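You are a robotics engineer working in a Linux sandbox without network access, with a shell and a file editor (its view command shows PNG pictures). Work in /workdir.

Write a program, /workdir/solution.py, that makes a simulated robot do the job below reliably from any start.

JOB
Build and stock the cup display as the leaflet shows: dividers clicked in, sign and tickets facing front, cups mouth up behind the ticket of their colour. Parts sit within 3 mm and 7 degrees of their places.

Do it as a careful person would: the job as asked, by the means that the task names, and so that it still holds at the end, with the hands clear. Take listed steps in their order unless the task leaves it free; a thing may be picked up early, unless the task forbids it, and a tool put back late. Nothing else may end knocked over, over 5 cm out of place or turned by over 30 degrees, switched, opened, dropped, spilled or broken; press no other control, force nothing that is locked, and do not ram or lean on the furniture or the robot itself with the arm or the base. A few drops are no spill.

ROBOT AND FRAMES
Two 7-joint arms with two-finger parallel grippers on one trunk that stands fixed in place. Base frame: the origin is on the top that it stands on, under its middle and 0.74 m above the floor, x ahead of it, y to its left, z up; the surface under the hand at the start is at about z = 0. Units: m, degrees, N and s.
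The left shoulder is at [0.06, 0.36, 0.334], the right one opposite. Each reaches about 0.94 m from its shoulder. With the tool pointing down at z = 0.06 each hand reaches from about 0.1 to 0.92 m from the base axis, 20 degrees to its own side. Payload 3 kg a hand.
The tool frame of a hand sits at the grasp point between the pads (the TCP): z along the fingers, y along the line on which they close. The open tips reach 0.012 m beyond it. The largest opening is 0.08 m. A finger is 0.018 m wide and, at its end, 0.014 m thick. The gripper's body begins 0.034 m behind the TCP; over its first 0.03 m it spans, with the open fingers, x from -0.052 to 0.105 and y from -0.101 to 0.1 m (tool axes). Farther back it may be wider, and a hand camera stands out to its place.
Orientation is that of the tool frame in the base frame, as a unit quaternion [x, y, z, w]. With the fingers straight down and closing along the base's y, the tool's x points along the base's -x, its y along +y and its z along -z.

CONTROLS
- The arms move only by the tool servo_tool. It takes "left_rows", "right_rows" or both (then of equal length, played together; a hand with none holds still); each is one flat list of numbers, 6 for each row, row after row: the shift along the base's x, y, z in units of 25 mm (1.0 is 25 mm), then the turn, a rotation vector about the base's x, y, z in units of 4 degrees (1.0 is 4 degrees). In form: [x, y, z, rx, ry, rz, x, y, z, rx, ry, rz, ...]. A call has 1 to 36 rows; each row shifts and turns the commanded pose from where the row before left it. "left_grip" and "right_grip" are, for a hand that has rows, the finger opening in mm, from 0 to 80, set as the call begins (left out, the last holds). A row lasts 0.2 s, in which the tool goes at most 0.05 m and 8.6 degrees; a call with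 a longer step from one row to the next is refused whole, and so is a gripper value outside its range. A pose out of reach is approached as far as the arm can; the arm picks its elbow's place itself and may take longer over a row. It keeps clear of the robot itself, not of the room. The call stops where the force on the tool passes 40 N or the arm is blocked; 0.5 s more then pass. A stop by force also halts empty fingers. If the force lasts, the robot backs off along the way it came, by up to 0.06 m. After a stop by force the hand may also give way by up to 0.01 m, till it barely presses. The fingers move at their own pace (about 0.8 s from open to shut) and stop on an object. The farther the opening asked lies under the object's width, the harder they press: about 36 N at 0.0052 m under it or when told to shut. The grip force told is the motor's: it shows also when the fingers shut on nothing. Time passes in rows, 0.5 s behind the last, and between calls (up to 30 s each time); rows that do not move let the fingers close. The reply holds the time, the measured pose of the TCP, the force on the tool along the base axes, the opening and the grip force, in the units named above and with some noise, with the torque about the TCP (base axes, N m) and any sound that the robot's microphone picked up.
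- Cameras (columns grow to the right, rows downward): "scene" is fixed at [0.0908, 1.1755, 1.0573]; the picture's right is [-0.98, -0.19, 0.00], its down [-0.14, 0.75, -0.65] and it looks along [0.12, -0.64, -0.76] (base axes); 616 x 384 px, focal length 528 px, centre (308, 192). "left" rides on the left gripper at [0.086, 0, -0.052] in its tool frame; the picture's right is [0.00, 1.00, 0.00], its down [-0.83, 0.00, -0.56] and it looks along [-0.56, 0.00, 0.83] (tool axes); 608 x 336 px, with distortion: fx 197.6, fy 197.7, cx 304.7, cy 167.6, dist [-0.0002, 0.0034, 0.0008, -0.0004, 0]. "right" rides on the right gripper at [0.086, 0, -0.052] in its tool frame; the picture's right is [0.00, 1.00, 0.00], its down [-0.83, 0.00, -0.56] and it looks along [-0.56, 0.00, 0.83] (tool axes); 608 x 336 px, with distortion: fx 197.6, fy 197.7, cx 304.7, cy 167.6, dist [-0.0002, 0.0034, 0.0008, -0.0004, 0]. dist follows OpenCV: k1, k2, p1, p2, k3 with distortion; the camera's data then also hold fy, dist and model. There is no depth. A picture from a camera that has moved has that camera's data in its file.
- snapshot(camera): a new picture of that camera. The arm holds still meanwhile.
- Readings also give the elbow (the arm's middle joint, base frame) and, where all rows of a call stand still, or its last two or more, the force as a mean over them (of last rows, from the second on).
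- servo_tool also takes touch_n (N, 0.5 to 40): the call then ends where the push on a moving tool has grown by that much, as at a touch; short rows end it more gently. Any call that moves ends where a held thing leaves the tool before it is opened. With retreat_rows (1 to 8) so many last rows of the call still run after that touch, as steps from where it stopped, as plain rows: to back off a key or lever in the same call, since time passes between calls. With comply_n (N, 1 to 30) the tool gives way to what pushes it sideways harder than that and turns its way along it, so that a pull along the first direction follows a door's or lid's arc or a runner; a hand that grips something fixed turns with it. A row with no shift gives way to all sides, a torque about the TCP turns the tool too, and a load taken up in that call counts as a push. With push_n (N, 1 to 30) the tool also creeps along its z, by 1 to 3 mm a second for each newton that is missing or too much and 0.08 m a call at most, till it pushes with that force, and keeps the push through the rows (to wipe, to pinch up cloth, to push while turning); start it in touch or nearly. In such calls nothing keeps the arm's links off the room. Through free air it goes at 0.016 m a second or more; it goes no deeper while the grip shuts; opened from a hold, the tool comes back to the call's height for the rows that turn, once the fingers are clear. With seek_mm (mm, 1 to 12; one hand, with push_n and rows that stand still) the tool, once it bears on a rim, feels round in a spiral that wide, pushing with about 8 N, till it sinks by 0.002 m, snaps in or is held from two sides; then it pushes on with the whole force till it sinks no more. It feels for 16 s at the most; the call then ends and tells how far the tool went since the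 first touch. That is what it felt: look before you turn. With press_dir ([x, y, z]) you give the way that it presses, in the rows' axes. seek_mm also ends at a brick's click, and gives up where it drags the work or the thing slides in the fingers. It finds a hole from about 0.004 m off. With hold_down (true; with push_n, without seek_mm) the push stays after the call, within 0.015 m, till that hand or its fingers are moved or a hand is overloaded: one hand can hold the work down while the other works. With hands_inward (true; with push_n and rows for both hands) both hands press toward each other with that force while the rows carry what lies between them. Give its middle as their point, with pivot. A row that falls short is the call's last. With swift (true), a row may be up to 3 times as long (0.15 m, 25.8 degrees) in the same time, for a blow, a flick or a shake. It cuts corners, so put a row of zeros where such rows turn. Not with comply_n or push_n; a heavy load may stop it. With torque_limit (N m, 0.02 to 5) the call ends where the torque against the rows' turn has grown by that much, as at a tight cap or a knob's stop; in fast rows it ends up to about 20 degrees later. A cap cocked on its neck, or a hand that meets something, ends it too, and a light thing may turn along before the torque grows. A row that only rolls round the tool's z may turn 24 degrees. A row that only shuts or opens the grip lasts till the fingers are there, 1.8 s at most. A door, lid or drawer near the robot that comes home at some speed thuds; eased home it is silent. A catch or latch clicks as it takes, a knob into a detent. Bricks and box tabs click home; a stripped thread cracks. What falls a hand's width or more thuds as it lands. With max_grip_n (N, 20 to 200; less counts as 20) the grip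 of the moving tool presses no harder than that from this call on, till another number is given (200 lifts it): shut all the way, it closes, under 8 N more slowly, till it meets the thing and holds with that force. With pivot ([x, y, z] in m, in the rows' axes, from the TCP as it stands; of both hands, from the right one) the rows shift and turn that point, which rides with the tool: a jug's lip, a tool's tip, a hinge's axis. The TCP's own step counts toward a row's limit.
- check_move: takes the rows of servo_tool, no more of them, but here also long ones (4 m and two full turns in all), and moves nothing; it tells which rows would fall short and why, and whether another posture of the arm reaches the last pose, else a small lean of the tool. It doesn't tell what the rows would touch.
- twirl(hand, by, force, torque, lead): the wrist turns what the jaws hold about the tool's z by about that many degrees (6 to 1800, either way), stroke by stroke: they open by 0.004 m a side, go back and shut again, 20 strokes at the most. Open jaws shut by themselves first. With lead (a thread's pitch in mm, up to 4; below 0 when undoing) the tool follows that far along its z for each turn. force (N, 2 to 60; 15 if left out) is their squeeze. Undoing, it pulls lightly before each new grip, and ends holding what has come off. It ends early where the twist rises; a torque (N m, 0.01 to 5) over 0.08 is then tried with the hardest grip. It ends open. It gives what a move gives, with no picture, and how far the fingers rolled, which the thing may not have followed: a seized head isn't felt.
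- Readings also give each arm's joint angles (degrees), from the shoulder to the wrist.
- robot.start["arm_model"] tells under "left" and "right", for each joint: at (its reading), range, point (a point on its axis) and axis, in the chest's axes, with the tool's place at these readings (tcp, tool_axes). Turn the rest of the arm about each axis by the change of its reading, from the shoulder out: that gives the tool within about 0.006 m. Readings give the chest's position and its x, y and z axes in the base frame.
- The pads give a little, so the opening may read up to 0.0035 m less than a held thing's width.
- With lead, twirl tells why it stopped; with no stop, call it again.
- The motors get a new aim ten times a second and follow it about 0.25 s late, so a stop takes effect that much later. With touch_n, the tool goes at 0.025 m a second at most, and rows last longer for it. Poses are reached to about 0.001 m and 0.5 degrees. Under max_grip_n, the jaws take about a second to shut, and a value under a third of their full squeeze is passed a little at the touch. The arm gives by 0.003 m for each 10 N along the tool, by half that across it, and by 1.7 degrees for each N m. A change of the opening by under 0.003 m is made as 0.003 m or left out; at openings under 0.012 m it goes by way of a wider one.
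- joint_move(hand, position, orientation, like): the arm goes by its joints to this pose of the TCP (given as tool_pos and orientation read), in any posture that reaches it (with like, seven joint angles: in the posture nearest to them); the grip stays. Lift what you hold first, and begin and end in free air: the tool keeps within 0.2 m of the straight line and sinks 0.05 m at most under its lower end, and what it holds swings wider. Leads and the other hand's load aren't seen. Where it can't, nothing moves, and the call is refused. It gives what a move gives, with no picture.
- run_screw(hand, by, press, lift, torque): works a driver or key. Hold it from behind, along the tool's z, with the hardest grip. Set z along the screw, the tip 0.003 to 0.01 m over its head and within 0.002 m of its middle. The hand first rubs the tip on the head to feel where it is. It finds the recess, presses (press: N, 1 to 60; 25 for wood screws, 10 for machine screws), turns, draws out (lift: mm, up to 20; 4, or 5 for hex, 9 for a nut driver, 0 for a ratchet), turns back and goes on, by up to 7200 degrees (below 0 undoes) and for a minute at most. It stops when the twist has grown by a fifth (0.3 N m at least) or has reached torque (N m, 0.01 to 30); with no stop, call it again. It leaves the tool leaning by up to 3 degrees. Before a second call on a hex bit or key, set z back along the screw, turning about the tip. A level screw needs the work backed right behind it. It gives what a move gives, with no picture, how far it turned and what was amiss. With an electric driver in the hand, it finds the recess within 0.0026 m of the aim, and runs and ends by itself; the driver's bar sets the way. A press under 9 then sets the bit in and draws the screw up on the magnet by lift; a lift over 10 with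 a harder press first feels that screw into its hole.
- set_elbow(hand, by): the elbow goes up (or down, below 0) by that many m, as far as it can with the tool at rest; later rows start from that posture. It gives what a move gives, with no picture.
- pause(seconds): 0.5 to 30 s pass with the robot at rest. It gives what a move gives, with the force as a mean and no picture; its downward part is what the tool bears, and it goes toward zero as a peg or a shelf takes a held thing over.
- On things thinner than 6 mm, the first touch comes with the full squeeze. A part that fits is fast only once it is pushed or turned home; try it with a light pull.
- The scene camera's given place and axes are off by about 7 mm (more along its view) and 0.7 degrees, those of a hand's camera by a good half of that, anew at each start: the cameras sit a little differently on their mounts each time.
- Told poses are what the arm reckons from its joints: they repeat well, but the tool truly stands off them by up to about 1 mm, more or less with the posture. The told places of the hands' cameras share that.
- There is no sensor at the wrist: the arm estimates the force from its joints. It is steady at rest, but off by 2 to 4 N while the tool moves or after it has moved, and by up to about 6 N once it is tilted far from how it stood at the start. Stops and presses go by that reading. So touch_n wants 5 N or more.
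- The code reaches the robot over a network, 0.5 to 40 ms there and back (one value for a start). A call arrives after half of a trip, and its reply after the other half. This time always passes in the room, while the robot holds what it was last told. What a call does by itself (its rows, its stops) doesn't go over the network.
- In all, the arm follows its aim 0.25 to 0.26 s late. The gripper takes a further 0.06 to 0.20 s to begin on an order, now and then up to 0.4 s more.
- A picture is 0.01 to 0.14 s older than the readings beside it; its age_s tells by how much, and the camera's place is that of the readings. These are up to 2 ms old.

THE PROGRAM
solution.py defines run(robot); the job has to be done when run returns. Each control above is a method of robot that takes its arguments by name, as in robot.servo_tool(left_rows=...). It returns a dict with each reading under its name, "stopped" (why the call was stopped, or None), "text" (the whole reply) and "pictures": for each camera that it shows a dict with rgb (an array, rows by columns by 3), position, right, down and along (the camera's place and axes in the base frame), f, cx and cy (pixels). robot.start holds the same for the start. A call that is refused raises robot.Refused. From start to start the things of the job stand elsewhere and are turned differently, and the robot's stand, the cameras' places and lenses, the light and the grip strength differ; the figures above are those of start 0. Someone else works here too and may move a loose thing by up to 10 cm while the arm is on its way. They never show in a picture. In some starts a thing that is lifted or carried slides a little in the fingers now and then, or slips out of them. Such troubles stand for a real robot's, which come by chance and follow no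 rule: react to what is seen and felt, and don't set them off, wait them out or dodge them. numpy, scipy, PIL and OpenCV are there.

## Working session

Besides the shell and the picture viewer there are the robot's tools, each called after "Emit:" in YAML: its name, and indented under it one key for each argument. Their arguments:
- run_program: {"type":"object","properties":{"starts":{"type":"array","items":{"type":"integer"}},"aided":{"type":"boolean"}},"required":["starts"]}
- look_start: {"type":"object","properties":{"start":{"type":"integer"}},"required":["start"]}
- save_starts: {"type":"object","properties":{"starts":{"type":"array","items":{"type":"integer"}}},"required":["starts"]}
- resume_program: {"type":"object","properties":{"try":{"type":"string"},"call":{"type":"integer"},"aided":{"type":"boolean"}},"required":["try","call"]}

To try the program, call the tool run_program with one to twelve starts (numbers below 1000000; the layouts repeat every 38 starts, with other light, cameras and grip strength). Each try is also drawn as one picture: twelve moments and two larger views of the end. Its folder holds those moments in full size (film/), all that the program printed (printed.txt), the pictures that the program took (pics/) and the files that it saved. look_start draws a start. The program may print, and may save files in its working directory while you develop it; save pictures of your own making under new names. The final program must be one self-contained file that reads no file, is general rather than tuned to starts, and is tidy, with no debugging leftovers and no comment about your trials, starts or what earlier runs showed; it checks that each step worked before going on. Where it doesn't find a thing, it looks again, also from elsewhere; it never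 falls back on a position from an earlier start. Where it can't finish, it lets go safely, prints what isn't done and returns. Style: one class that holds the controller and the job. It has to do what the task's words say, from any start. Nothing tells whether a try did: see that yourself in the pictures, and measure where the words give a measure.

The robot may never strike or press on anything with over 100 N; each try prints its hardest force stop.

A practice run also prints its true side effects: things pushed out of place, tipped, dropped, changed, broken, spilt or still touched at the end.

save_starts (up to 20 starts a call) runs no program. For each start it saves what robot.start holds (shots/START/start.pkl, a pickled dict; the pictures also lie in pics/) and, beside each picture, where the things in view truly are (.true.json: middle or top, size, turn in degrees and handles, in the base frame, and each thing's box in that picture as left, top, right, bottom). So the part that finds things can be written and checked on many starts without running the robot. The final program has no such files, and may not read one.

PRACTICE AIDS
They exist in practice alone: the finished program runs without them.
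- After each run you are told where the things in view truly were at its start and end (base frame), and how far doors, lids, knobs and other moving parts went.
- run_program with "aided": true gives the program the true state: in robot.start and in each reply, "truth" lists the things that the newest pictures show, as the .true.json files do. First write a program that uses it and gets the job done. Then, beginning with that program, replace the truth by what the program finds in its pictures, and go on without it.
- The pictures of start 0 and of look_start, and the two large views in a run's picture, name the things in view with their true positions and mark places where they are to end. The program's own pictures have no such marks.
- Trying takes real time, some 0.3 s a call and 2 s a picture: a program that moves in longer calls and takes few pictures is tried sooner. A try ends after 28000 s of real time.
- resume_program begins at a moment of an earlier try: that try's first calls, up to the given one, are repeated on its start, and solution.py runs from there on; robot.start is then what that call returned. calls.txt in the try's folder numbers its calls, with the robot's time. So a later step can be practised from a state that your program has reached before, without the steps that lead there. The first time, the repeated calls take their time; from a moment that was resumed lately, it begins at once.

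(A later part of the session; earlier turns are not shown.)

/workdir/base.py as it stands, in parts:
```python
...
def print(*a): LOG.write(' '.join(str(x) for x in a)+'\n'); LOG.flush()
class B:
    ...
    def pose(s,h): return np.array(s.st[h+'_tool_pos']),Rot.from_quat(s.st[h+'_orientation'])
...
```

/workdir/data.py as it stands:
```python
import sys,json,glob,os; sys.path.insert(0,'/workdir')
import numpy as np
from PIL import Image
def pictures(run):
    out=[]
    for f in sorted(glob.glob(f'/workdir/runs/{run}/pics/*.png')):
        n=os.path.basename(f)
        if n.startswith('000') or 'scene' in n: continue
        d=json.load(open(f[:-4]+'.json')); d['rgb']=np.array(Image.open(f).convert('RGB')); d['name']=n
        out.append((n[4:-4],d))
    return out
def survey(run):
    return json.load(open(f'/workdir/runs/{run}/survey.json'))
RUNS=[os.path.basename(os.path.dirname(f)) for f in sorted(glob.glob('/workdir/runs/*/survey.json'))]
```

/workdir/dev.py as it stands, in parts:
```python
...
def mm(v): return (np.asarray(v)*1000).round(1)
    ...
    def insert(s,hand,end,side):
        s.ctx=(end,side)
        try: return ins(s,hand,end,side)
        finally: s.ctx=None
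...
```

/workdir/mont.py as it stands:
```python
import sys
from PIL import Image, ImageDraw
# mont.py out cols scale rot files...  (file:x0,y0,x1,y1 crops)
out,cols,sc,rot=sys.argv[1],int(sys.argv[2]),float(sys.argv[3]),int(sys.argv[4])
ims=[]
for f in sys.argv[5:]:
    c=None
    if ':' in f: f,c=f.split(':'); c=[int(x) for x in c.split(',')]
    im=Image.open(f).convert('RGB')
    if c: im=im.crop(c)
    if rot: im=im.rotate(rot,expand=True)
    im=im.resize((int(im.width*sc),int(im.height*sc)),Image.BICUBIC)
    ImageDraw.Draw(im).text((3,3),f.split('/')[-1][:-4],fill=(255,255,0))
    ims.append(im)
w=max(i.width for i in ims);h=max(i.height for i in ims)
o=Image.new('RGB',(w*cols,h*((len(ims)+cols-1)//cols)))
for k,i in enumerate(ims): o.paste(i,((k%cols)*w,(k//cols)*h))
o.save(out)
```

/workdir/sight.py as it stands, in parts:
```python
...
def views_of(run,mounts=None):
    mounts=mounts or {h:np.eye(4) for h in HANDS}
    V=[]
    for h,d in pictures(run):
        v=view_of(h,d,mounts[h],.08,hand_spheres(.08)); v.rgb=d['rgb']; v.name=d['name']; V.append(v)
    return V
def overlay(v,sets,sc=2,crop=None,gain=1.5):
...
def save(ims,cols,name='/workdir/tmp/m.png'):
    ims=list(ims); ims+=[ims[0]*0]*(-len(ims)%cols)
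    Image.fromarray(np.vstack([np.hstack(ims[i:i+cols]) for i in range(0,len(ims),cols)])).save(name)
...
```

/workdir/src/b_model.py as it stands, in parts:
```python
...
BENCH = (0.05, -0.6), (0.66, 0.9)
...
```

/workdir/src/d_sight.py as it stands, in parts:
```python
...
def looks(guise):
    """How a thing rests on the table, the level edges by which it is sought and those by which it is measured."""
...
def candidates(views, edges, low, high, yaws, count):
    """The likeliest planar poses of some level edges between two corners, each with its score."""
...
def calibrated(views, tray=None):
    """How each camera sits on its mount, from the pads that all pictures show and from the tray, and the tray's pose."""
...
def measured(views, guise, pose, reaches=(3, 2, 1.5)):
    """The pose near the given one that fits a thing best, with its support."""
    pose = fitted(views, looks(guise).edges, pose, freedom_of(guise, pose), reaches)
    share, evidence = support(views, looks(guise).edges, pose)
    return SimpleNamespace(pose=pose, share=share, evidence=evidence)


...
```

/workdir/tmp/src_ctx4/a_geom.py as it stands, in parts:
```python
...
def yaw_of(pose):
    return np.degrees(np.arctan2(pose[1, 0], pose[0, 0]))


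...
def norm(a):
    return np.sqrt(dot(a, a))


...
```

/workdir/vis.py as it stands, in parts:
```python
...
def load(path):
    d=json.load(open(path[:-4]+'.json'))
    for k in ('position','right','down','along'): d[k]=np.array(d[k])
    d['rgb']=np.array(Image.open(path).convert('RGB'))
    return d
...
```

Emit:
run_program:
  starts: [0,3,9,12,14,17]
  aided: true

```text
start 0: the program ran to its end; ended at 131 s after 132 calls; force stops 0; side effects: none; picture: runs/030_start0/film.png
truly, at the start (base frame, m): front stop middle [0.183, 0.147, 0.03], turned -62.0 degrees; red price ticket middle [0.172, 0.065, 0.023], turned -62.0 degrees; small red cup middle [0.35, 0.06, 0.03], turned -90.0 degrees; small red cup middle [0.536, 0.076, 0.03], turned -97.0 degrees; front stop middle [0.214, 0.087, 0.03], turned -62.0 degrees; yellow price ticket middle [0.203, 0.004, 0.023], turned -62.0 degrees; small yellow cup middle [0.352, -0.035, 0.03], turned -78.0 degrees; small yellow cup middle [0.445, 0.187, 0.03], turned -99.0 degrees; front stop middle [0.246, 0.027, 0.03], turned -62.0 degrees; green price ticket middle [0.14, 0.125, 0.023], turned -62.0 degrees; small green cup middle [0.35, 0.148, 0.03], turned -40.0 degrees; small green cup middle [0.442, 0.056, 0.03], turned -76.0 degrees; header sign middle [0.447, 0.523, 0.08], turned -86.0 degrees; lane divider middle [0.312, 0.508, 0.023], turned -80.0 degrees; lane divider middle [0.205, 0.578, 0.023], turned -91.0 degrees; lane divider middle [0.267, 0.62, 0.023], turned -93.0 degrees
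truly, at the end (base frame, m): front stop middle [0.183, 0.147, 0.03], turned -62.0 degrees; red price ticket middle [0.172, 0.065, 0.023], turned -62.0 degrees; small red cup middle [0.35, 0.06, 0.03], turned -90.0 degrees; small red cup middle [0.536, 0.076, 0.03], turned -97.0 degrees; front stop middle [0.214, 0.087, 0.03], turned -62.0 degrees; yellow price ticket middle [0.203, 0.004, 0.023], turned -62.0 degrees; small yellow cup middle [0.352, -0.035, 0.03], turned -78.0 degrees; small yellow cup middle [0.445, 0.187, 0.03], turned -99.0 degrees; front stop middle [0.246, 0.027, 0.03], turned -62.0 degrees; green price ticket middle [0.14, 0.125, 0.023], turned -62.0 degrees; small green cup middle [0.35, 0.148, 0.03], turned -40.0 degrees; small green cup middle [0.442, 0.056, 0.03], turned -76.0 degrees; header sign middle [0.447, 0.523, 0.08], turned -86.0 degrees; lane divider middle [0.312, 0.508, 0.023], turned -80.0 degrees; lane divider middle [0.205, 0.578, 0.023], turned -91.0 degrees; lane divider middle [0.267, 0.62, 0.023], turned -93.0 degrees

start 3: the program ran to its end; ended at 127 s after 87 calls; force stops 0; side effects: none; picture: runs/030_start3/film.png
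truly, at the start (base frame, m): front stop middle [0.215, -0.101, 0.03], turned -127.0 degrees; red price ticket middle [0.136, -0.127, 0.023], turned -127.0 degrees; small red cup middle [0.35, -0.14, 0.03], turned -90.0 degrees; small red cup middle [0.521, -0.243, 0.03], turned -93.0 degrees; front stop middle [0.174, -0.156, 0.03], turned -127.0 degrees; yellow price ticket middle [0.095, -0.182, 0.023], turned -127.0 degrees; small yellow cup middle [0.302, -0.263, 0.03], turned -83.0 degrees; small yellow cup middle [0.452, -0.024, 0.03], turned -112.0 degrees; front stop middle [0.134, -0.211, 0.03], turned -127.0 degrees; green price ticket middle [0.176, -0.073, 0.023], turned -127.0 degrees; small green cup middle [0.348, -0.052, 0.03], turned -43.0 degrees; small green cup middle [0.446, -0.13, 0.03], turned -92.0 degrees; header sign middle [0.454, 0.43, 0.08], turned -74.0 degrees; lane divider middle [0.262, 0.294, 0.004], turned -88.0 degrees; lane divider middle [0.275, 0.359, 0.023], turned -90.0 degrees; lane divider middle [0.298, 0.389, 0.023], turned -92.0 degrees
truly, at the end (base frame, m): front stop middle [0.215, -0.101, 0.03], turned -127.0 degrees; red price ticket middle [0.136, -0.127, 0.023], turned -127.0 degrees; small red cup middle [0.35, -0.14, 0.03], turned -90.0 degrees; small red cup middle [0.521, -0.243, 0.03], turned -93.0 degrees; front stop middle [0.174, -0.156, 0.03], turned -127.0 degrees; yellow price ticket middle [0.095, -0.182, 0.023], turned -127.0 degrees; small yellow cup middle [0.302, -0.263, 0.03], turned -83.0 degrees; small yellow cup middle [0.452, -0.024, 0.03], turned -112.0 degrees; front stop middle [0.134, -0.211, 0.03], turned -127.0 degrees; green price ticket middle [0.176, -0.073, 0.023], turned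 -127.0 degrees; small green cup middle [0.348, -0.052, 0.03], turned -43.0 degrees; header sign middle [0.454, 0.43, 0.08], turned -74.0 degrees; lane divider middle [0.262, 0.294, 0.004], turned -88.0 degrees; lane divider middle [0.275, 0.359, 0.023], turned -90.0 degrees; lane divider middle [0.302, 0.064, 0.01], turned 91.0 degrees; lane divider middle [0.296, 0.467, 0.023], turned -125.0 degrees
Trying again: the right arm was stopped on its way.

start 9: the program ran to its end; ended at 118 s after 132 calls; force stops 0; side effects: none; picture: runs/030_start9/film.png
truly, at the start (base frame, m): front stop middle [0.175, -0.052, 0.03], turned -59.0 degrees; red price ticket middle [0.169, -0.135, 0.023], turned -59.0 degrees; small red cup middle [0.365, -0.141, 0.03], turned -87.0 degrees; small red cup middle [0.544, -0.174, 0.03], turned -143.0 degrees; front stop middle [0.21, -0.11, 0.03], turned -59.0 degrees; yellow price ticket middle [0.204, -0.193, 0.023], turned -59.0 degrees; small yellow cup middle [0.341, -0.231, 0.03], turned -71.0 degrees; small yellow cup middle [0.464, -0.045, 0.03], turned -105.0 degrees; front stop middle [0.245, -0.169, 0.03], turned -59.0 degrees; green price ticket middle [0.134, -0.077, 0.023], turned -59.0 degrees; small green cup middle [0.35, -0.052, 0.03], turned -40.0 degrees; small green cup middle [0.446, -0.146, 0.03], turned -86.0 degrees; header sign middle [0.435, 0.44, 0.08], turned -105.0 degrees; lane divider middle [0.272, 0.294, 0.023], turned -82.0 degrees; lane divider middle [0.26, 0.352, 0.023], turned -99.0 degrees; lane divider middle [0.275, 0.41, 0.023], turned -93.0 degrees
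truly, at the end (base frame, m): front stop middle [0.175, -0.052, 0.03], turned -59.0 degrees; red price ticket middle [0.169, -0.135, 0.023], turned -59.0 degrees; small red cup middle [0.365, -0.141, 0.03], turned -87.0 degrees; small red cup middle [0.544, -0.174, 0.03], turned -143.0 degrees; front stop middle [0.21, -0.11, 0.03], turned -59.0 degrees; yellow price ticket middle [0.204, -0.193, 0.023], turned -59.0 degrees; small yellow cup middle [0.341, -0.231, 0.03], turned -71.0 degrees; small yellow cup middle [0.464, -0.045, 0.03], turned -105.0 degrees; front stop middle [0.245, -0.169, 0.03], turned -59.0 degrees; green price ticket middle [0.134, -0.077, 0.023], turned -59.0 degrees; small green cup middle [0.35, -0.052, 0.03], turned -40.0 degrees; small green cup middle [0.446, -0.146, 0.03], turned -86.0 degrees; header sign middle [0.435, 0.44, 0.08], turned -105.0 degrees; lane divider middle [0.272, 0.294, 0.023], turned -82.0 degrees; lane divider middle [0.26, 0.352, 0.023], turned -99.0 degrees; lane divider middle [0.275, 0.41, 0.023], turned -93.0 degrees

start 12: the program ran to its end; ended at 232 s after 163 calls; force stops 0; side effects: cups divider is still touched; picture: runs/030_start12/film.png
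truly, at the start (base frame, m): front stop middle [0.246, -0.172, 0.03], turned -95.0 degrees; red price ticket middle [0.192, -0.235, 0.023], turned -95.0 degrees; small red cup middle [0.314, -0.24, 0.03], turned -93.0 degrees; small red cup middle [0.458, -0.336, 0.03], turned -138.0 degrees; front stop middle [0.239, -0.24, 0.03], turned -95.0 degrees; yellow price ticket middle [0.185, -0.303, 0.023], turned -95.0 degrees; small yellow cup middle [0.36, -0.331, 0.03], turned -72.0 degrees; small yellow cup middle [0.45, -0.099, 0.03], turned -88.0 degrees; front stop middle [0.233, -0.307, 0.03], turned -95.0 degrees; green price ticket middle [0.198, -0.167, 0.023], turned -95.0 degrees; small green cup middle [0.337, -0.15, 0.03], turned -38.0 degrees; small green cup middle [0.436, -0.225, 0.03], turned -86.0 degrees; header sign middle [0.426, 0.32, 0.08], turned -101.0 degrees; lane divider middle [0.258, 0.202, 0.023], turned -65.0 degrees; lane divider middle [0.275, 0.258, 0.023], turned -90.0 degrees; lane divider middle [0.292, 0.297, 0.004], turned -85.0 degrees
truly, at the end (base frame, m): front stop middle [0.246, -0.172, 0.03], turned -95.0 degrees; red price ticket middle [0.192, -0.235, 0.023], turned -95.0 degrees; small red cup middle [0.314, -0.24, 0.03], turned -93.0 degrees; small red cup middle [0.458, -0.336, 0.03], turned -138.0 degrees; front stop middle [0.239, -0.24, 0.03], turned -95.0 degrees; yellow price ticket middle [0.185, -0.303, 0.023], turned -95.0 degrees; small yellow cup middle [0.45, -0.099, 0.03], turned -88.0 degrees; front stop middle [0.233, -0.307, 0.03], turned -95.0 degrees; green price ticket middle [0.198, -0.167, 0.023], turned -95.0 degrees; small green cup middle [0.337, -0.15, 0.03], turned -38.0 degrees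; small green cup middle [0.436, -0.225, 0.03], turned -86.0 degrees; header sign middle [0.426, 0.32, 0.08], turned -101.0 degrees; lane divider middle [0.303, -0.075, 0.029], turned -90.0 degrees; lane divider middle [0.289, -0.004, 0.094], turned -89.0 degrees; lane divider middle [0.292, 0.297, 0.004], turned -85.0 degrees; lane divider middle [0.212, 0.376, 0.004], turned -102.0 degrees
Trying again: the divider did not find its slot.

start 14: the program ran to its end; ended at 766 s after 516 calls; force stops 0; side effects: none; picture: runs/030_start14/film.png
truly, at the start (base frame, m): front stop middle [0.192, -0.055, 0.03], turned -97.0 degrees; red price ticket middle [0.136, -0.117, 0.023], turned -97.0 degrees; small red cup middle [0.35, -0.14, 0.03], turned -90.0 degrees; small red cup middle [0.452, -0.254, 0.03], turned -106.0 degrees; front stop middle [0.184, -0.123, 0.03], turned -97.0 degrees; yellow price ticket middle [0.128, -0.184, 0.023], turned -97.0 degrees; small yellow cup middle [0.335, -0.25, 0.03], turned -92.0 degrees; small yellow cup middle [0.475, -0.035, 0.03], turned 148.0 degrees; front stop middle [0.176, -0.19, 0.03], turned -97.0 degrees; green price ticket middle [0.145, -0.049, 0.023], turned -97.0 degrees; small green cup middle [0.35, -0.052, 0.03], turned -40.0 degrees; small green cup middle [0.45, -0.157, 0.03], turned -68.0 degrees; header sign middle [0.512, 0.379, 0.08], turned -80.0 degrees; lane divider middle [0.277, 0.311, 0.023], turned -106.0 degrees; lane divider middle [0.317, 0.377, 0.023], turned -89.0 degrees; lane divider middle [0.31, 0.418, 0.023], turned -85.0 degrees
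truly, at the end (base frame, m): front stop middle [0.226, 0.2, 0.031], turned -90.0 degrees; red price ticket middle [0.205, 0.199, 0.024], turned -90.0 degrees; small red cup middle [0.337, 0.199, 0.036], turned 150.0 degrees; small red cup middle [0.267, 0.199, 0.036], turned 132.0 degrees; front stop middle [0.226, 0.13, 0.031], turned -90.0 degrees; yellow price ticket middle [0.205, 0.129, 0.024], turned -90.0 degrees; small yellow cup middle [0.267, 0.13, 0.036], turned -123.0 degrees; small yellow cup middle [0.337, 0.129, 0.036], turned 30.0 degrees; front stop middle [0.226, 0.059, 0.031], turned -90.0 degrees; green price ticket middle [0.171, 0.053, 0.003], turned -90.0 degrees; small green cup middle [0.267, 0.059, 0.036], turned -162.0 degrees; small green cup middle [0.337, 0.059, 0.036], turned 171.0 degrees; header sign middle [0.381, 0.13, 0.081], turned -90.0 degrees; lane divider middle [0.303, 0.235, 0.029], turned -90.0 degrees; lane divider middle [0.303, 0.165, 0.03], turned -90.0 degrees; lane divider middle [0.303, 0.095, 0.029], turned -90.0 degrees
Trying again: the left arm refused a move.

start 17: the program ran to its end; ended at 790 s after 504 calls; force stops 0; side effects: none; picture: runs/030_start17/film.png
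truly, at the start (base frame, m): front stop middle [0.131, -0.062, 0.03], turned -76.0 degrees; red price ticket middle [0.101, -0.14, 0.023], turned -76.0 degrees; small red cup middle [0.251, -0.05, 0.03], turned -77.0 degrees; small red cup middle [0.439, -0.236, 0.03], turned -94.0 degrees; front stop middle [0.148, -0.128, 0.03], turned -76.0 degrees; yellow price ticket middle [0.118, -0.206, 0.023], turned -76.0 degrees; small yellow cup middle [0.275, -0.217, 0.03], turned -55.0 degrees; small yellow cup middle [0.449, -0.011, 0.03], turned -96.0 degrees; front stop middle [0.164, -0.194, 0.03], turned -76.0 degrees; green price ticket middle [0.084, -0.074, 0.023], turned -76.0 degrees; small green cup middle [0.35, -0.052, 0.03], turned -40.0 degrees; small green cup middle [0.448, -0.111, 0.03], turned -69.0 degrees; header sign middle [0.431, 0.4, 0.08], turned -71.0 degrees; lane divider middle [0.245, 0.297, 0.023], turned -88.0 degrees; lane divider middle [0.25, 0.353, 0.023], turned -74.0 degrees; lane divider middle [0.266, 0.408, 0.023], turned -96.0 degrees
truly, at the end (base frame, m): front stop middle [0.227, 0.13, 0.031], turned -90.0 degrees; red price ticket middle [0.204, 0.2, 0.024], turned -90.0 degrees; small red cup middle [0.338, 0.2, 0.036], turned 165.0 degrees; small red cup middle [0.268, 0.2, 0.036], turned 142.0 degrees; front stop middle [0.227, 0.2, 0.031], turned -90.0 degrees; yellow price ticket middle [0.204, 0.13, 0.024], turned -90.0 degrees; small yellow cup middle [0.267, 0.129, 0.036], turned -112.0 degrees; small yellow cup middle [0.338, 0.13, 0.036], turned 147.0 degrees; front stop middle [0.226, 0.059, 0.031], turned -90.0 degrees; green price ticket middle [0.205, 0.06, 0.024], turned -90.0 degrees; small green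 cup middle [0.337, 0.06, 0.036], turned -158.0 degrees; small green cup middle [0.267, 0.059, 0.036], turned 171.0 degrees; header sign middle [0.389, 0.129, 0.081], turned -90.0 degrees; lane divider middle [0.302, 0.235, 0.03], turned -90.0 degrees; lane divider middle [0.303, 0.165, 0.03], turned -90.0 degrees; lane divider middle [0.303, 0.024, 0.03], turned -90.0 degrees
```

```bash
cd /workdir; for s in 0 9 3 12; do echo "== $s"; cut -c1-170 runs/030_start$s/log.txt | tail -32; done; cat tmp/pa.txt tmp/pb.txt | sort -n | grep -E 'FAIL|stand' 
```

```text
== 0
CRASH Traceback (most recent call last):
  File "solution.py", line 1654, in run
    s.survey()
    ~~~~~~~~^^
  File "solution.py", line 1625, in f
    s.tag=name; r=old(s,*a,**k); after(s,*a); return r
                  ~~~^^^^^^^^^^
  File "solution.py", line 1082, in survey
    raise RuntimeError("the tray is nowhere to be seen")
RuntimeError: the tray is nowhere to be seen

end 130.8 180
== 9
CRASH Traceback (most recent call last):
  File "solution.py", line 1654, in run
    s.survey()
    ~~~~~~~~^^
  File "solution.py", line 1625, in f
    s.tag=name; r=old(s,*a,**k); after(s,*a); return r
                  ~~~^^^^^^^^^^
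  File "solution.py", line 1082, in survey
    raise RuntimeError("the tray is nowhere to be seen")
RuntimeError: the tray is nowhere to be seen

end 118.1 171
== 3
SURVEY tray [302.2 128.4] -0.02 missing [] maxerr 2.7 unmatched 1 fixtures 101 lying 1 72s 104r
[102s 140r] divider  [299.1 387.9] r w4 lean0 at[-25,0,14] op20 to [302.1  23.4] side-1 c1.9
  seen [-0.2,1.9,0.0] y0 t0
  RECOVER RuntimeError: the right arm was stopped on its way []
CRASH was stopped on its way

During handling of the above exception, another exception occurred:

Traceback (most recent call last):
  File "solution.py", line 1656, in run
    try: s.do_step(kind)
         ~~~~~~~~~^^^^^^
  File "solution.py", line 1516, in do_step
    self.recover()
    ~~~~~~~~~~~~^^
  File "solution.py", line 1643, in recover
    log('  RECOVER',_tb.format_exc().splitlines()[-1],[h for h in s.heard]); s.tag='recover'; SEEN.clear(); old=list(s.things); _rec(s); dump()
                                                                                                                                ~~~~^^^
  File "solution.py", line 1180, in recover
    raise SystemExit
SystemExit

end 127.1 173
== 12
    [ 2.5  0.2 12.4] rot [ 0.1  0.1 -0.1] F [-1 -4 14] w 3.7   
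    [ 2.6  0.3 12.3] rot [ 0.1  0.  -0.1] F [-2 -5 20] w 3.7   
    [ 2.5  0.5 12.3] rot [ 0.1 -0.1 -0.1] F [-4 -7 25] w 3.7   
    [ 1.9 -0.  15.6] rot [ 0.1 -0.2 -0.1] F [-4 -8 24] w 3.7   ['heard: snap']
    [ 1.8 -0.1 15.5] rot [ 0.1 -0.2 -0.1] F [-1 -2  3] w 3.7   
  placed [0.6,-0.3,0.0] y0 t0 
[195s 281r] divider  [276.5 258.3] r w4 lean0 at[25,0,14] op20 to [302.6  -4.7] side1 c0.5
  seen [-1.7,0.4,0.0] y0 t0
  held [-1.2,-0.1,-11.1] y0 t6 tilt 7 w 3.2 SLID
    [ -3.3   0.  -20. ] rot [ 0.3  6.5 -0.2] F [-1  0  0] w 3.2   
    [-3.6 -0.1  2.3] rot [ 0.2  6.5 -0.2] F [ 0 -1  1] w 3.2  ): the force on the tool change 
    [-12.4   2.5   4. ] rot [-0.1  6.3  1.4] F [ 0 -3  7] w 3.2 seek  
  RECOVER RuntimeError: the divider did not find its slot []
CRASH  did not find its slot

During handling of the above exception, another exception occurred:

Traceback (most recent call last):
  File "solution.py", line 1656, in run
    try: s.do_step(kind)
         ~~~~~~~~~^^^^^^
  File "solution.py", line 1516, in do_step
    self.recover()
    ~~~~~~~~~~~~^^
  File "solution.py", line 1643, in recover
    log('  RECOVER',_tb.format_exc().splitlines()[-1],[h for h in s.heard]); s.tag='recover'; SEEN.clear(); old=list(s.things); _rec(s); dump()
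                                                                                                                                ~~~~^^^
  File "solution.py", line 1180, in recover
    raise SystemExit
SystemExit

end 231.6 337
3 y0.13 d:1.8,1.0,H1.9 s:1.7,2.1,1.9 t:e2.9,stand,e1.4,e2.7 c:0.9,1.3,1.0,1.0,0.9,0.8 s:0.8 t 17
5 y0.13 d:0.9,1.0,2.5 s:1.7,2.0,1.4 t:e2.7,stand,e1.4,e2.8 c:0.9,1.2,1.0,0.9,0.9,0.7 s:1.2 t 19
8 y0.43 d:1.9,2.2,1.8 s:e3.3,e5.0,3.5 t:e2.9,stand,e4.8,e4.6 c:1.5,0.9,1.3,1.4,1.0,FAIL s:1.3 t 30
10 y0.43 d:1.8,2.1,1.9 s:e3.2,e5.1,3.8 t:e2.9,e5.3,e4.4 c:1.6,0.9,1.4,1.4,0.9,FAIL s:1.3 t 29
15 y0.43 d:1.9,1.9,2.0,1.7 s:e3.3,e5.6,3.5 t:e2.9,e6.1,e4.7 c:1.6,0.9,1.3,1.4,1.0,FAIL s:1.3 t 39
17 y0.13 d:1.0,1.1,2.3 s:1.9,1.4,2.2 t:e3.3,e3.1,stand,e1.5 c:1.0,1.3,1.0,0.9,0.9,0.8 s:0.9 t 49
25 y0.43 d:1.9,2.1,2.1 s:e3.2,e5.3,3.5 t:e3.0,e5.5,e4.4 c:1.5,0.9,1.4,1.4,1.0,FAIL s:1.3 t 28
34 y0.43 d:2.1,2.2,2.4 s:e3.1,e6.5,4.8 t:e4.7,e4.6,stand,e4.0 c:1.5,0.9,1.9,1.5,0.9,FAIL s:1.3 t 28
```

```bash
cd /workdir && for s in 14 17; do echo "== $s"; grep -v '^    \[' runs/030_start$s/log.txt | cut -c1-125 | awk '/^\[/{printf "\n%s",$0;next}{printf " |%s",$0}' | sed 's/  */ /g'; done
```

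```text
== 14
 |SURVEY tray [302.1 129.1] -0.12 missing [] maxerr 1.5 unmatched 1 fixtures 103 lying 0 65s 103r
[96s 133r] divider [349. 459.8] l w4 lean12 at[25,0,14] op20 to [301.9 24.1] side1 c1.3 | seen ? | held ? tilt 7 w 3.5 | placed ? 
[134s 198r] divider [311.3 417.3] l w4 lean24 at[25,0,14] op20 to [302. 94.1] side1 c1.4 | seen [-1.0,1.5,0.0] y0 t0 | held [-0.6,0.2,-0.9] y0 t6 tilt 6 w 3.5 | placed [-0.0,0.9,0.0] y0 t0 
[173s 255r] divider [317.5 376.3] r w4 lean0 at[25,0,14] op20 to [302.2 164.1] side1 c1.0 | seen [1.6,1.4,0.0] y-0 t0 | held [0.1,0.1,-0.6] y0 t6 tilt 7 w 3.5 | placed [0.8,0.9,1.0] y0 t0 
[216s 327r] divider [278.3 310.8] r w4 lean0 at[25,0,14] op20 to [302.3 234.1] side1 c0.4 | seen [-0.0,1.1,0.0] y0 t0 | held [0.0,0.5,-0.3] y0 t7 tilt 6 w 3.5 | placed [0.7,0.9,0.0] y0 t0 
[250s 377r] stop [192.6 -56.1] r w5 lean0 at[0,0,18] op21 to [226.2 199.2] side1 c1.2 | seen [1.6,0.2,0.0] y0 t0 | held [2.0,0.7,0.1] y0 t7 tilt 7 w 4.7 | placed [0.8,-0.8,0.0] y0 t0 
[281s 424r] stop [ 183.4 -124.1] r w5 lean24 at[0,0,18] op21 to [226.1 129.2] side-1 c1.5 | seen [1.0,-0.8,0.0] y0 t0 | held [1.7,-0.0,-0.5] y0 t6 tilt 7 w 4.7 | placed [0.8,-0.9,0.0] y0 t0 
[312s 470r] stop [ 174.7 -191.3] l w5 lean0 at[0,0,18] op21 to [225.9 59.2] side-1 c1.4 | seen [0.5,1.1,0.0] y0 t0 | held [0.5,0.0,-0.1] y0 t6 tilt 6 w 4.7 | placed [-0.2,-0.1,0.0] y0 t0 
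[351s 536r] ticket green [145.1 -49.7] l w52 lean0 at[0,0,17] op54 to [203.9 59.3] side-1 c2.5 | seen [0.1,2.0,0.0] y0 t0 | held [-0.0,1.8,0.5] y-0 t7 tilt 7 w 51.5 | placed ? 
[405s 611r] ticket yellow [ 129.2 -184.3] l w52 lean35 at[0,0,17] op54 to [204.1 129.3] side-1 c4.4 | RECOVER RuntimeError: the left arm refused a move [] | truth ticket green [171. 53. 3.] (-90.0, 90) off 39.6 | missing []
[470s 697r] ticket yellow [ 128.2 -185.2] l w52 lean35 at[0,-4,20] op54 to [204.1 129.3] side-1 c5.2 | seen [0.8,0.4,0.0] y-0 t0 | held [-0.4,0.8,0.2] y-0 t7 tilt 6 w 51.1 | placed [-0.3,-0.9,0.0] y0 t0 
[514s 747r] ticket red [ 136.6 -117.3] r w52 lean0 at[0,0,17] op64 to [204.2 199.3] side1 c2.6 | seen [1.4,-0.5,0.0] y-0 t0 | held [-0.1,-1.2,0.4] y0 t6 tilt 7 w 51.5 | placed [-0.3,-0.8,0.0] y0 t0 
[560s 809r] cup red [ 450.9 -254.9] r w3 lean8 at[-7,26,29] op15 to [267.2 199.2] side0 c0.9 | seen [1.7,1.1,0.0] y0 t0 | held [0.4,-0.1,-0.1] y0 t0 tilt 0 w 3.9 | placed [0.2,-0.1,0.0] y0 t0 
[589s 858r] cup yellow [ 334.8 -250.8] r w3 lean8 at[19,19,29] op15 to [267.1 129.2] side0 c1.1 | seen [1.0,1.4,0.0] y0 t0 | held [0.0,0.5,-0.9] y0 t0 tilt 0 w 3.1 | placed [-0.5,0.7,0.0] y0 t0 
[616s 894r] cup green [349.6 -52.7] l w3 lean8 at[-7,26,29] op15 to [266.9 59.2] side0 c1.0 | seen [-0.4,1.0,0.0] y0 t0 | held [0.0,0.1,-0.3] y0 t0 tilt 0 w 3.9 | placed [0.1,0.1,0.0] y0 t0 
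[646s 932r] cup red [ 349.5 -140.6] l w3 lean8 at[-7,26,29] op15 to [337.2 199. ] side0 c0.8 | seen [-0.2,1.0,0.0] y0 t0 | held [0.3,0.0,-2.9] y0 t0 tilt 0 w 2.7 | ! l [363.1 191.4 67.8] e [0. 0. 0.] [0. 0. 0.] F [-1 1 1] w 2.3 stopped in row 11 (left hand): the force on the tool cha | placed [0.1,-0.2,0.0] y0 t0 
[676s 973r] cup yellow [474.7 -36. ] l w3 lean8 at[-7,26,29] op15 to [337.1 129. ] side0 c0.6 | seen [-0.6,1.3,0.0] y0 t0 | held [0.4,0.4,-0.2] y0 t0 tilt 0 w 2.7 | ! l [363.4 121.3 64.9] e [0. 0. 0.] [0. 0. 0.] F [0 0 2] w 2.7 stopped in row 12 (left hand): the force on the tool change | placed [0.0,-0.1,0.0] y0 t0 
[705s 1010r] cup green [ 449.6 -157.9] l w3 lean8 at[-7,26,29] op15 to [336.9 59. ] side0 c0.5 | seen [-0.2,1.3,0.0] y0 t0 | held [-0.3,-0.2,0.1] y0 t1 tilt 0 w 3.5 | ! l [363.7 51.6 65. ] e [0. 0. 0.] [0. 0. 0.] F [0 0 1] w 3.5 stopped in row 12 (left hand): the force on the tool change | placed [-0.0,0.1,0.0] y0 t0 
[735s 1045r] sign [512.8 378.6] l w4 lean0 at[-70,0,60] op20 to [383.1 128.9] side-1 c0.4 | seen [0.5,1.2,0.0] y-0 t2 | held [-0.4,-0.3,-0.4] y-0 t4 tilt 4 w 3.5 | placed [1.1,2.1,0.0] y0 t2 |end 766.5 1085== 17
 |SURVEY tray [302.5 128.6] -0.12 missing [] maxerr 2.8 unmatched 1 fixtures 90 lying 0 67s 100r
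[98s 136r] divider [267.4 407.2] l w4 lean0 at[25,0,14] op20 to [302.3 23.6] side1 c1.8 | seen [-1.5,0.6,0.0] y0 t0 | held [-1.5,0.4,-0.2] y0 t7 tilt 7 w 3.6 | placed [0.7,1.4,1.0] y0 t0 
[147s 211r] divider [282. 481.1] l w4 lean0 at[25,0,14] op20 to [302.4 93.6] side1 c1.9 | seen ? | held ? tilt 6 w 3.6 | placed ? 
[200s 295r] divider [252.6 352. ] r w4 lean0 at[25,0,14] op20 to [302.6 163.6] side1 c1.1 | seen [0.2,2.1,0.0] y-0 t0 | held [0.0,-0.0,0.2] y-0 t6 tilt 7 w 3.6 | placed [-0.6,1.4,1.0] y0 t0 
[244s 356r] divider [245.9 295.2] r w4 lean0 at[25,0,14] op20 to [302.7 233.6] side1 c0.5 | seen [1.2,1.7,0.0] y0 t0 | held [0.3,-0.2,-0.2] y0 t6 tilt 7 w 3.6 | placed [-0.7,1.4,1.0] y0 t0 
[285s 412r] stop [ 147.9 -128.6] r w5 lean0 at[0,0,18] op21 to [226.6 198.8] side1 c1.7 | seen [0.6,-0.5,0.0] y-0 t0 | held [1.6,-0.4,-0.6] y0 t6 tilt 6 w 4.4 | placed [1.2,-0.4,0.0] y0 t0 
[325s 468r] stop [131.2 -62.7] l w5 lean24 at[0,0,18] op21 to [226.5 128.8] side1 c1.8 | seen [0.1,0.5,0.0] y-0 t0 | held [-0.2,0.5,-0.7] y0 t7 tilt 7 w 4.8 | placed [1.2,-0.5,0.0] y0 t0 
[364s 522r] stop [ 165. -193.8] l w5 lean0 at[0,0,18] op21 to [226.4 58.8] side-1 c1.1 | seen [0.9,1.1,0.0] y0 t0 | held [0.9,-0.6,-0.1] y-0 t7 tilt 7 w 4.8 | placed [0.2,0.4,0.0] y0 t0 
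[395s 580r] ticket red [ 102.4 -140.1] l w52 lean0 at[0,0,17] op54 to [204.6 198.8] side-1 c3.2 | seen [2.1,0.8,0.0] y-0 t0 | ! l [ 102.6 -140.5 53.4] e [0. 0. 0.] [0. 0. 0.] F [ 0 -1 1] w 54.0 stopped in row 4 (left hand): the force on the tool | ! l [ 103.5 -142.1 53.5] e [0. 0. 0.] [0. 0. 0.] F [0 1 1] w 54.4 stopped in row 4 (left hand): the force on the tool cha | held [0.4,1.2,-0.1] y-1 t7 tilt 7 w 51.2 | placed [1.2,0.6,0.0] y0 t0 
[457s 661r] ticket yellow [ 119.9 -206.8] l w52 lean30 at[0,0,17] op64 to [204.5 128.8] side-1 c3.2 | seen [1.0,1.1,0.0] y-0 t0 | held [0.5,1.1,0.1] y0 t7 tilt 7 w 51.2 | placed [1.2,0.5,0.0] y0 t0 
[496s 713r] ticket green [ 86.4 -75. ] l w5 lean12 at[0,0,13] op21 to [332.4 58.6] side0 c3.3 | seen [2.2,0.5,0.0] y-1 t0 | held [2.3,-0.4,-0.1] y0 t0 tilt 0 w 4.4 | placed [3.4,-0.4,0.0] y0 t0 BAD
[532s 749r] ticket green [332.4 58.6] r w52 lean0 at[0,0,17] op64 to [204.4 58.8] side-1 c1.5 | seen [-0.4,-1.6,0.0] y0 t0 | held [-0.1,-2.3,0.1] y0 t7 tilt 7 w 51.2 | placed [1.2,-0.6,0.0] y0 t0 
[578s 825r] cup red [ 439.2 -237.6] r w3 lean8 at[-7,26,29] op15 to [267.6 198.7] side0 c0.9 | seen [0.2,1.5,0.0] y0 t0 | held [-0.3,-0.3,0.6] y0 t1 tilt 0 w 3.2 | placed [-1.3,-0.3,0.0] y0 t0 
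[608s 868r] cup yellow [ 275.5 -218.6] l w3 lean8 at[19,19,29] op15 to [267.5 128.7] side0 c1.2 | seen [-1.3,1.9,0.0] y0 t0 | held [-0.3,-0.1,-0.4] y0 t1 tilt 0 w 3.2 | ! l [293.9 121.5 65.2] e [0. 0. 0.] [0. 0. 0.] F [1 0 0] w 3.2 stopped in row 12 (left hand): the force on the tool change | placed [-0.5,-0.3,0.0] y0 t0 
[642s 908r] cup green [ 447.6 -112.7] l w3 lean8 at[-7,26,29] op15 to [267.4 58.7] side0 c0.6 | seen [-0.5,1.6,0.0] y0 t0 | held [-1.1,-0.5,-0.1] y0 t1 tilt 0 w 3.2 | ! l [293.7 51.6 65.5] e [0. 0. 0.] [0. 0. 0.] F [0 0 3] w 3.2 stopped in row 12 (left hand): the force on the tool change | placed [-0.1,-0.4,0.0] y0 t0 
[671s 942r] cup red [251.6 -51.7] l w3 lean8 at[-7,26,29] op15 to [337.6 198.6] side0 c0.9 | seen [-1.7,1.9,0.0] y0 t0 | held [-0.5,-0.9,0.3] y0 t1 tilt 0 w 3.6 | placed [-1.4,-0.4,0.0] y0 t0 
[702s 981r] cup yellow [448.8 -12.8] l w3 lean8 at[-7,26,29] op15 to [337.5 128.6] side0 c0.6 | seen [-1.2,1.9,0.0] y0 t0 | held [-0.9,-0.2,-0.1] y0 t1 tilt 0 w 2.8 | ! l [364.1 121.9 65.5] e [0. 0. 0.] [0. 0. 0.] F [0 0 3] w 2.8 stopped in row 12 (left hand): the force on the tool change | placed [-1.5,-0.3,0.0] y0 t0 
[731s 1015r] cup green [350.1 -53.4] l w3 lean8 at[-7,26,29] op15 to [337.4 58.6] side0 c0.5 | seen [-1.3,1.0,0.0] y0 t0 | held [-0.6,-0.7,-0.4] y0 t1 tilt 0 w 3.2 | ! l [363.6 51.4 65.2] e [0. 0. 0.] [0. 0. 0.] F [0 1 1] w 3.2 stopped in row 12 (left hand): the force on the tool change | placed [-1.1,-1.0,0.0] y0 t0 
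[760s 1044r] sign [432.8 399.2] l w4 lean0 at[-70,0,60] op20 to [383.5 128.5] side-1 c0.7 | seen [0.7,1.7,0.1] y0 t2 | held [0.3,-0.1,-0.5] y0 t4 tilt 5 w 3.6 | placed [0.5,-5.5,0.0] y0 t5 BAD |end 789.9 1080
```

```bash
cd /workdir && cat > tmp/t13.py <<'EOF'
import sys,time; sys.path.insert(0,'/workdir')
from sight import *
ims=[]
for run in sys.argv[1:]:
    V=views_of(run)[:14]; M,_=calibrated(V); print(run,[(mm(m[:3,3]),Rotation.from_matrix(m[:3,:3]).as_rotvec(degrees=True).round(1)) for m in M.values()])
    L=looks('tray'); C=candidates(V,L.sought,*BENCH,L.yaws,3)
    for sc,p in C:
        f=measured(V,'tray',p,(4,3,2,1.5)); print('  ',round(sc,2),round(f.share,2),mm(f.pose[:2,3]),round(yaw_of(f.pose),1))
    p=measured(V,'tray',C[0][1],(4,3,2,1.5)).pose
    vs=sorted(V,key=lambda v:norm(v.pose[:3,3]-p[:3,3]))[:3]
    ims+=[overlay(v,[(L.edges,p)],3,(170,150),1.2) for v in vs]
save(ims,3)
EOF
python3 tmp/t13.py 030_start0 030_start9; grep -A14 'ticket green' runs/030_start14/log.txt | head -16 | cut -c1-140; grep -A14 'sign' runs/030_start17/log.txt | cut -c1-140;  grep -A14 'sign' runs/030_start14/log.txt | cut -c1-140; tail -5 runs/030_start3/calls.txt | cut -c1-400
```

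```text
030_start0 [(array([ 0.3, -1. ,  1.9]), array([0., 0., 0.])), (array([ 0.1, -0.5, -2.7]), array([0. , 0. , 0.1]))]
   0.56 0.59 [307.9 325.6] -0.0
   0.39 0.41 [307.9 393.1] -0.0
   0.36 0.41 [307.9 254.5] -0.0
030_start9 [(array([-2.2, -0. , -3.9]), array([-0., -0., -0.])), (array([-2.9, -2.1, -3.6]), array([ 0., -0., -0.]))]
   0.39 0.49 [295.7 122.7] -0.1
   0.29 0.37 [295.9 195.1] -0.1
   0.24 0.32 [295.5  53.2] -0.3
[351s 536r] ticket green [145.1 -49.7] l w52 lean0 at[0,0,17] op54 to [203.9  59.3] side-1 c2.5
  seen [0.1,2.0,0.0] y0 t0
  held [-0.0,1.8,0.5] y-0 t7 tilt 7 w 51.5 
    [ -3.    0.1 -20.2] rot [ 0.  -6.5  0. ] F [0 1 0] w 51.5   
    [-3.6  0.6  1.4] rot [ 0.1 -6.5  0. ] F [0 1 1] w 51.5  : the force on the tool changed 
    [-1.   7.1 20.3] rot [ 1.  -6.9 -0.7] F [1 1 2] w 51.5 seek : it sank and bears again, or i 
    [-0.7  6.9  3.4] rot [ 0.1 -6.3 -0.1] F [1 0 0] w 51.5   
    [5.9 7.3 4.2] rot [ 0.2 -6.4 -0.1] F [0 0 0] w 51.5   
    [6.5 7.9 4. ] rot [-0.   0.  -0.2] F [1 0 1] w 51.5   
    [6.4 8.  6.3] rot [ 0.  -0.1 -0.1] F [ 0 -1  1] w 51.5   
  placed ? 
[405s 611r] ticket yellow [ 129.2 -184.3] l w52 lean35 at[0,0,17] op54 to [204.1 129.3] side-1 c4.4
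  RECOVER RuntimeError: the left arm refused a move []
    truth ticket green [171.  53.   3.] (-90.0, 90) off 39.6
    missing []
[470s 697r] ticket yellow [ 128.2 -185.2] l w52 lean35 at[0,-4,20] op54 to [204.1 129.3] side-1 c5.2
[760s 1044r] sign  [432.8 399.2] l w4 lean0 at[-70,0,60] op20 to [383.5 128.5] side-1 c0.7
  seen [0.7,1.7,0.1] y0 t2
  held [0.3,-0.1,-0.5] y0 t4 tilt 5 w 3.6 
    [ -3.7  -0.1 -20.6] rot [ 0.  -4.5 -0.1] F [0 0 1] w 3.6   
    [-2.9  0.   4. ] rot [ 0.1 -4.6 -0.1] F [0 0 1] w 3.6   
    [-2.8 -0.2  2.9] rot [ 0.  -4.5 -0.1] F [ 0  1 -1] w 3.6   
    [-0.1 -0.2  3.3] rot [-0.2 -4.8  0. ] F [ 2 -1 -2] w 3.6   the force on the tool changed  
    [ 0.5 -0.3  3.5] rot [ 0.2  0.1 -0. ] F [ 1  1 -1] w 3.6   
    [ 0.3 -0.1 12.1] rot [ 0.2  0.4 -0. ] F [ 0 -1  2] w 3.6   the force on the tool changed  
  placed [0.5,-5.5,0.0] y0 t5 BAD
end 789.9 1080
[735s 1045r] sign  [512.8 378.6] l w4 lean0 at[-70,0,60] op20 to [383.1 128.9] side-1 c0.4
  seen [0.5,1.2,0.0] y-0 t2
  held [-0.4,-0.3,-0.4] y-0 t4 tilt 4 w 3.5 
    [ -2.8  -0.3 -20.2] rot [-0.1 -4.5  0.2] F [ 2 -1  0] w 3.5   
    [-2.4 -0.4  4.1] rot [-0.2 -4.4  0.2] F [ 0  0 -1] w 3.5   
    [-1.7 -0.4  4. ] rot [ 0.  -4.4  0.2] F [ 0  0 -1] w 3.5   
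    [ 2.8 -0.6  3.9] rot [ 0.  -5.   0.4] F [ 3  1 -1] w 3.5   the force on the tool changed  
    [ 4.1 -0.7  3.5] rot [-0.1  0.2 -0.2] F [ 2  2 -1] w 3.5   
    [ 3.6 -0.8 12.1] rot [-0.1  0.4 -0. ] F [1 1 1] w 3.5  : the force on the tool changed 
  placed [1.1,2.1,0.0] y0 t2 
end 766.5 1085
83 119.6 s servo_tool
84 121.9 s servo_tool
85 122.8 s servo_tool
86 124.5 s joint_move
87 127.1 s joint_move
```

View /workdir/tmp/m.png

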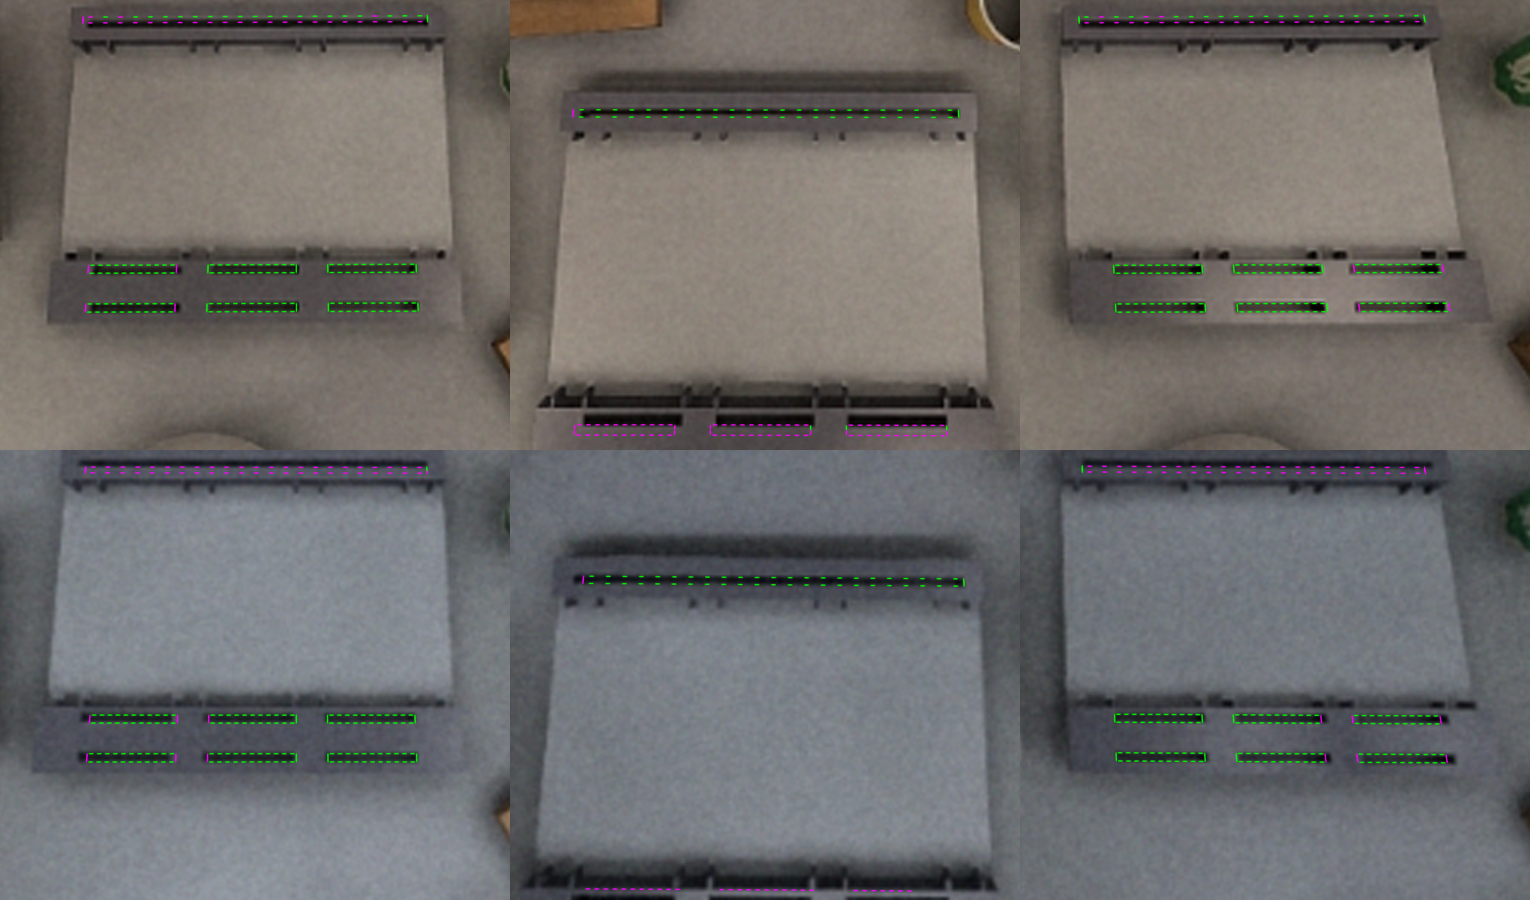

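```bash
cd /workdir && for s in 14 17; do grep -B2 -A2 'snap' runs/030_start$s/log.txt | cut -c1-90 | grep -v '^--' | awk '{printf "%s |",$0} /placed/{print ""}' | sed 's/rot \[[^]]*\]//g; s/  */ /g'; done; grep -c seek runs/030_start1[47]/log.txt; head -22 runs/030_start12/log.txt | cut -c1-150; grep -o 'stopped[^"]*' runs/030_start3/*.txt | tail -2 | cut -c1-300; ls runs/030_start3 runs/030_start3/film
```

```text
 [ 2.1 -0.4 3.3] F [-2 2 0] w 3.5 | [ 1.8 0.5 11.3] F [-2 3 2] w 3.5 the force on the tool chang | [ 1.8 0.6 12.4] F [-5 11 18] w 3.5 ['heard: snap'] | [ 1.7 0.8 12.3] F [-2 10 3] w 3.5 | placed ? |
 [ 2.3 0.3 12.3] F [-6 3 18] w 3.5 | [ 2.3 0.1 12.2] F [-9 4 25] w 3.5 | [ 1.8 0.7 12.7] F [-12 7 30] w 3.5 ['heard: snap'] | [ 1.8 0.8 12.5] F [-4 4 2] w 3.5 | placed [-0.0,0.9,0.0] y0 t0 |
 [ 0.7 0.8 12.4] F [2 1 0] w 3.5 ): the force on the tool change | [ 1. 1.2 12.3] F [ 1 -2 10] w 3.5 | [ 0.5 0.7 12.6] F [-1 -5 15] w 3.5 ['heard: snap'] | [ 0.5 0.5 12.6] F [ 3 4 -2] w 3.5 | placed [0.7,0.9,0.0] y0 t0 |
 [ 1.1 0.4 12.6] F [-6 8 28] w 3.6 | [ 1.1 0.4 13.4] F [-5 10 29] w 3.6 | [ 1. 0.9 16.7] F [-5 11 26] w 3.6 ['heard: snap'] | [ 0.9 1. 16.6] F [0 7 2] w 3.6 | placed ? |
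runs/030_start14/log.txt:1
runs/030_start17/log.txt:2
SURVEY tray [302.7  30.3] -0.13 missing ['ticket'] maxerr 1.8 unmatched 1 fixtures 71 lying 2 113s 183r
[154s 218r] divider  [259.4 203.1] r w4 lean0 at[25,0,14] op20 to [302.4 -74.7] side1 c1.0
  seen [-1.3,0.5,-0.0] y0 t0
  held [-1.0,-0.1,-0.9] y0 t7 tilt 7 w 3.7 
    [ -3.8  -0.2 -19.9] rot [-0.   6.5  0.2] F [-1 -2  1] w 3.7   
    [-3.6 -0.2  3.9] rot [-0.   6.5  0.2] F [ 0  0 -1] w 3.7   
    [-3.6 -0.2  3.8] rot [-0.   6.5  0.2] F [-1  0 -1] w 3.7   
    [ 1.5 -0.1  3.4] rot [-0.   6.5  0.2] F [-2 -1 -1] w 3.7  : the force on the tool changed 
    [ 1.8 -0.5  2.6] rot [ 0.1 -0.1 -0.2] F [-3 -1  0] w 3.7   
    [ 1.9 -0.5 11.4] rot [ 0.1 -0.1 -0.2] F [-1 -2  1] w 3.7  : the force on the tool changed 
    [ 2.5  0.2 12.4] rot [ 0.1  0.1 -0.1] F [-1 -4 14] w 3.7   
    [ 2.6  0.3 12.3] rot [ 0.1  0.  -0.1] F [-2 -5 20] w 3.7   
    [ 2.5  0.5 12.3] rot [ 0.1 -0.1 -0.1] F [-4 -7 25] w 3.7   
    [ 1.9 -0.  15.6] rot [ 0.1 -0.2 -0.1] F [-4 -8 24] w 3.7   ['heard: snap']
    [ 1.8 -0.1 15.5] rot [ 0.1 -0.2 -0.1] F [-1 -2  3] w 3.7   
  placed [0.6,-0.3,0.0] y0 t0 
[195s 281r] divider  [276.5 258.3] r w4 lean0 at[25,0,14] op20 to [302.6  -4.7] side1 c0.5
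  seen [-1.7,0.4,0.0] y0 t0
  held [-1.2,-0.1,-11.1] y0 t6 tilt 7 w 3.2 SLID
    [ -3.3   0.  -20. ] rot [ 0.3  6.5 -0.2] F [-1  0  0] w 3.2   
    [-3.6 -0.1  2.3] rot [ 0.2  6.5 -0.2] F [ 0 -1  1] w 3.2  ): the force on the tool change 
    [-12.4   2.5   4. ] rot [-0.1  6.3  1.4] F [ 0 -3  7] w 3.2 seek  
runs/030_start3/log.txt:stopped on its way
runs/030_start3/printed.txt:stopped on its way.
runs/030_start3:
calls.txt
film
film.png
log.txt
meta.json
pics
printed.txt
solution.py

runs/030_start3/film:
00_0s.png
01_14s.png
02_19s.png
03_31s.png
04_45s.png
05_56s.png
06_62s.png
07_87s.png
08_99s.png
09_112s.png
10_118s.png
11_127s.png
```

```bash
cd /workdir && P=runs/030_start14/pics; L=($(ls $P/*.png | grep -v 000_)); python3 -c "
import json; M=json.load(open('runs/030_start14/meta.json')); print([ (i,m['tag']) for i,m in enumerate(M)][16:26])"; python3 mont.py tmp/m.png 2 1.4 180 ${L[19]} ${L[20]} ${L[21]} runs/030_start3/film/$(ls runs/030_start3/film | tail -1)
```

```text
[(16, 'survey'), (17, 'survey'), (18, 'survey'), (19, 'survey'), (20, 'survey'), (21, 'survey'), (22, 'look_again'), (23, 'check_hold'), (24, 'check_placed'), (25, 'look_again')]
```

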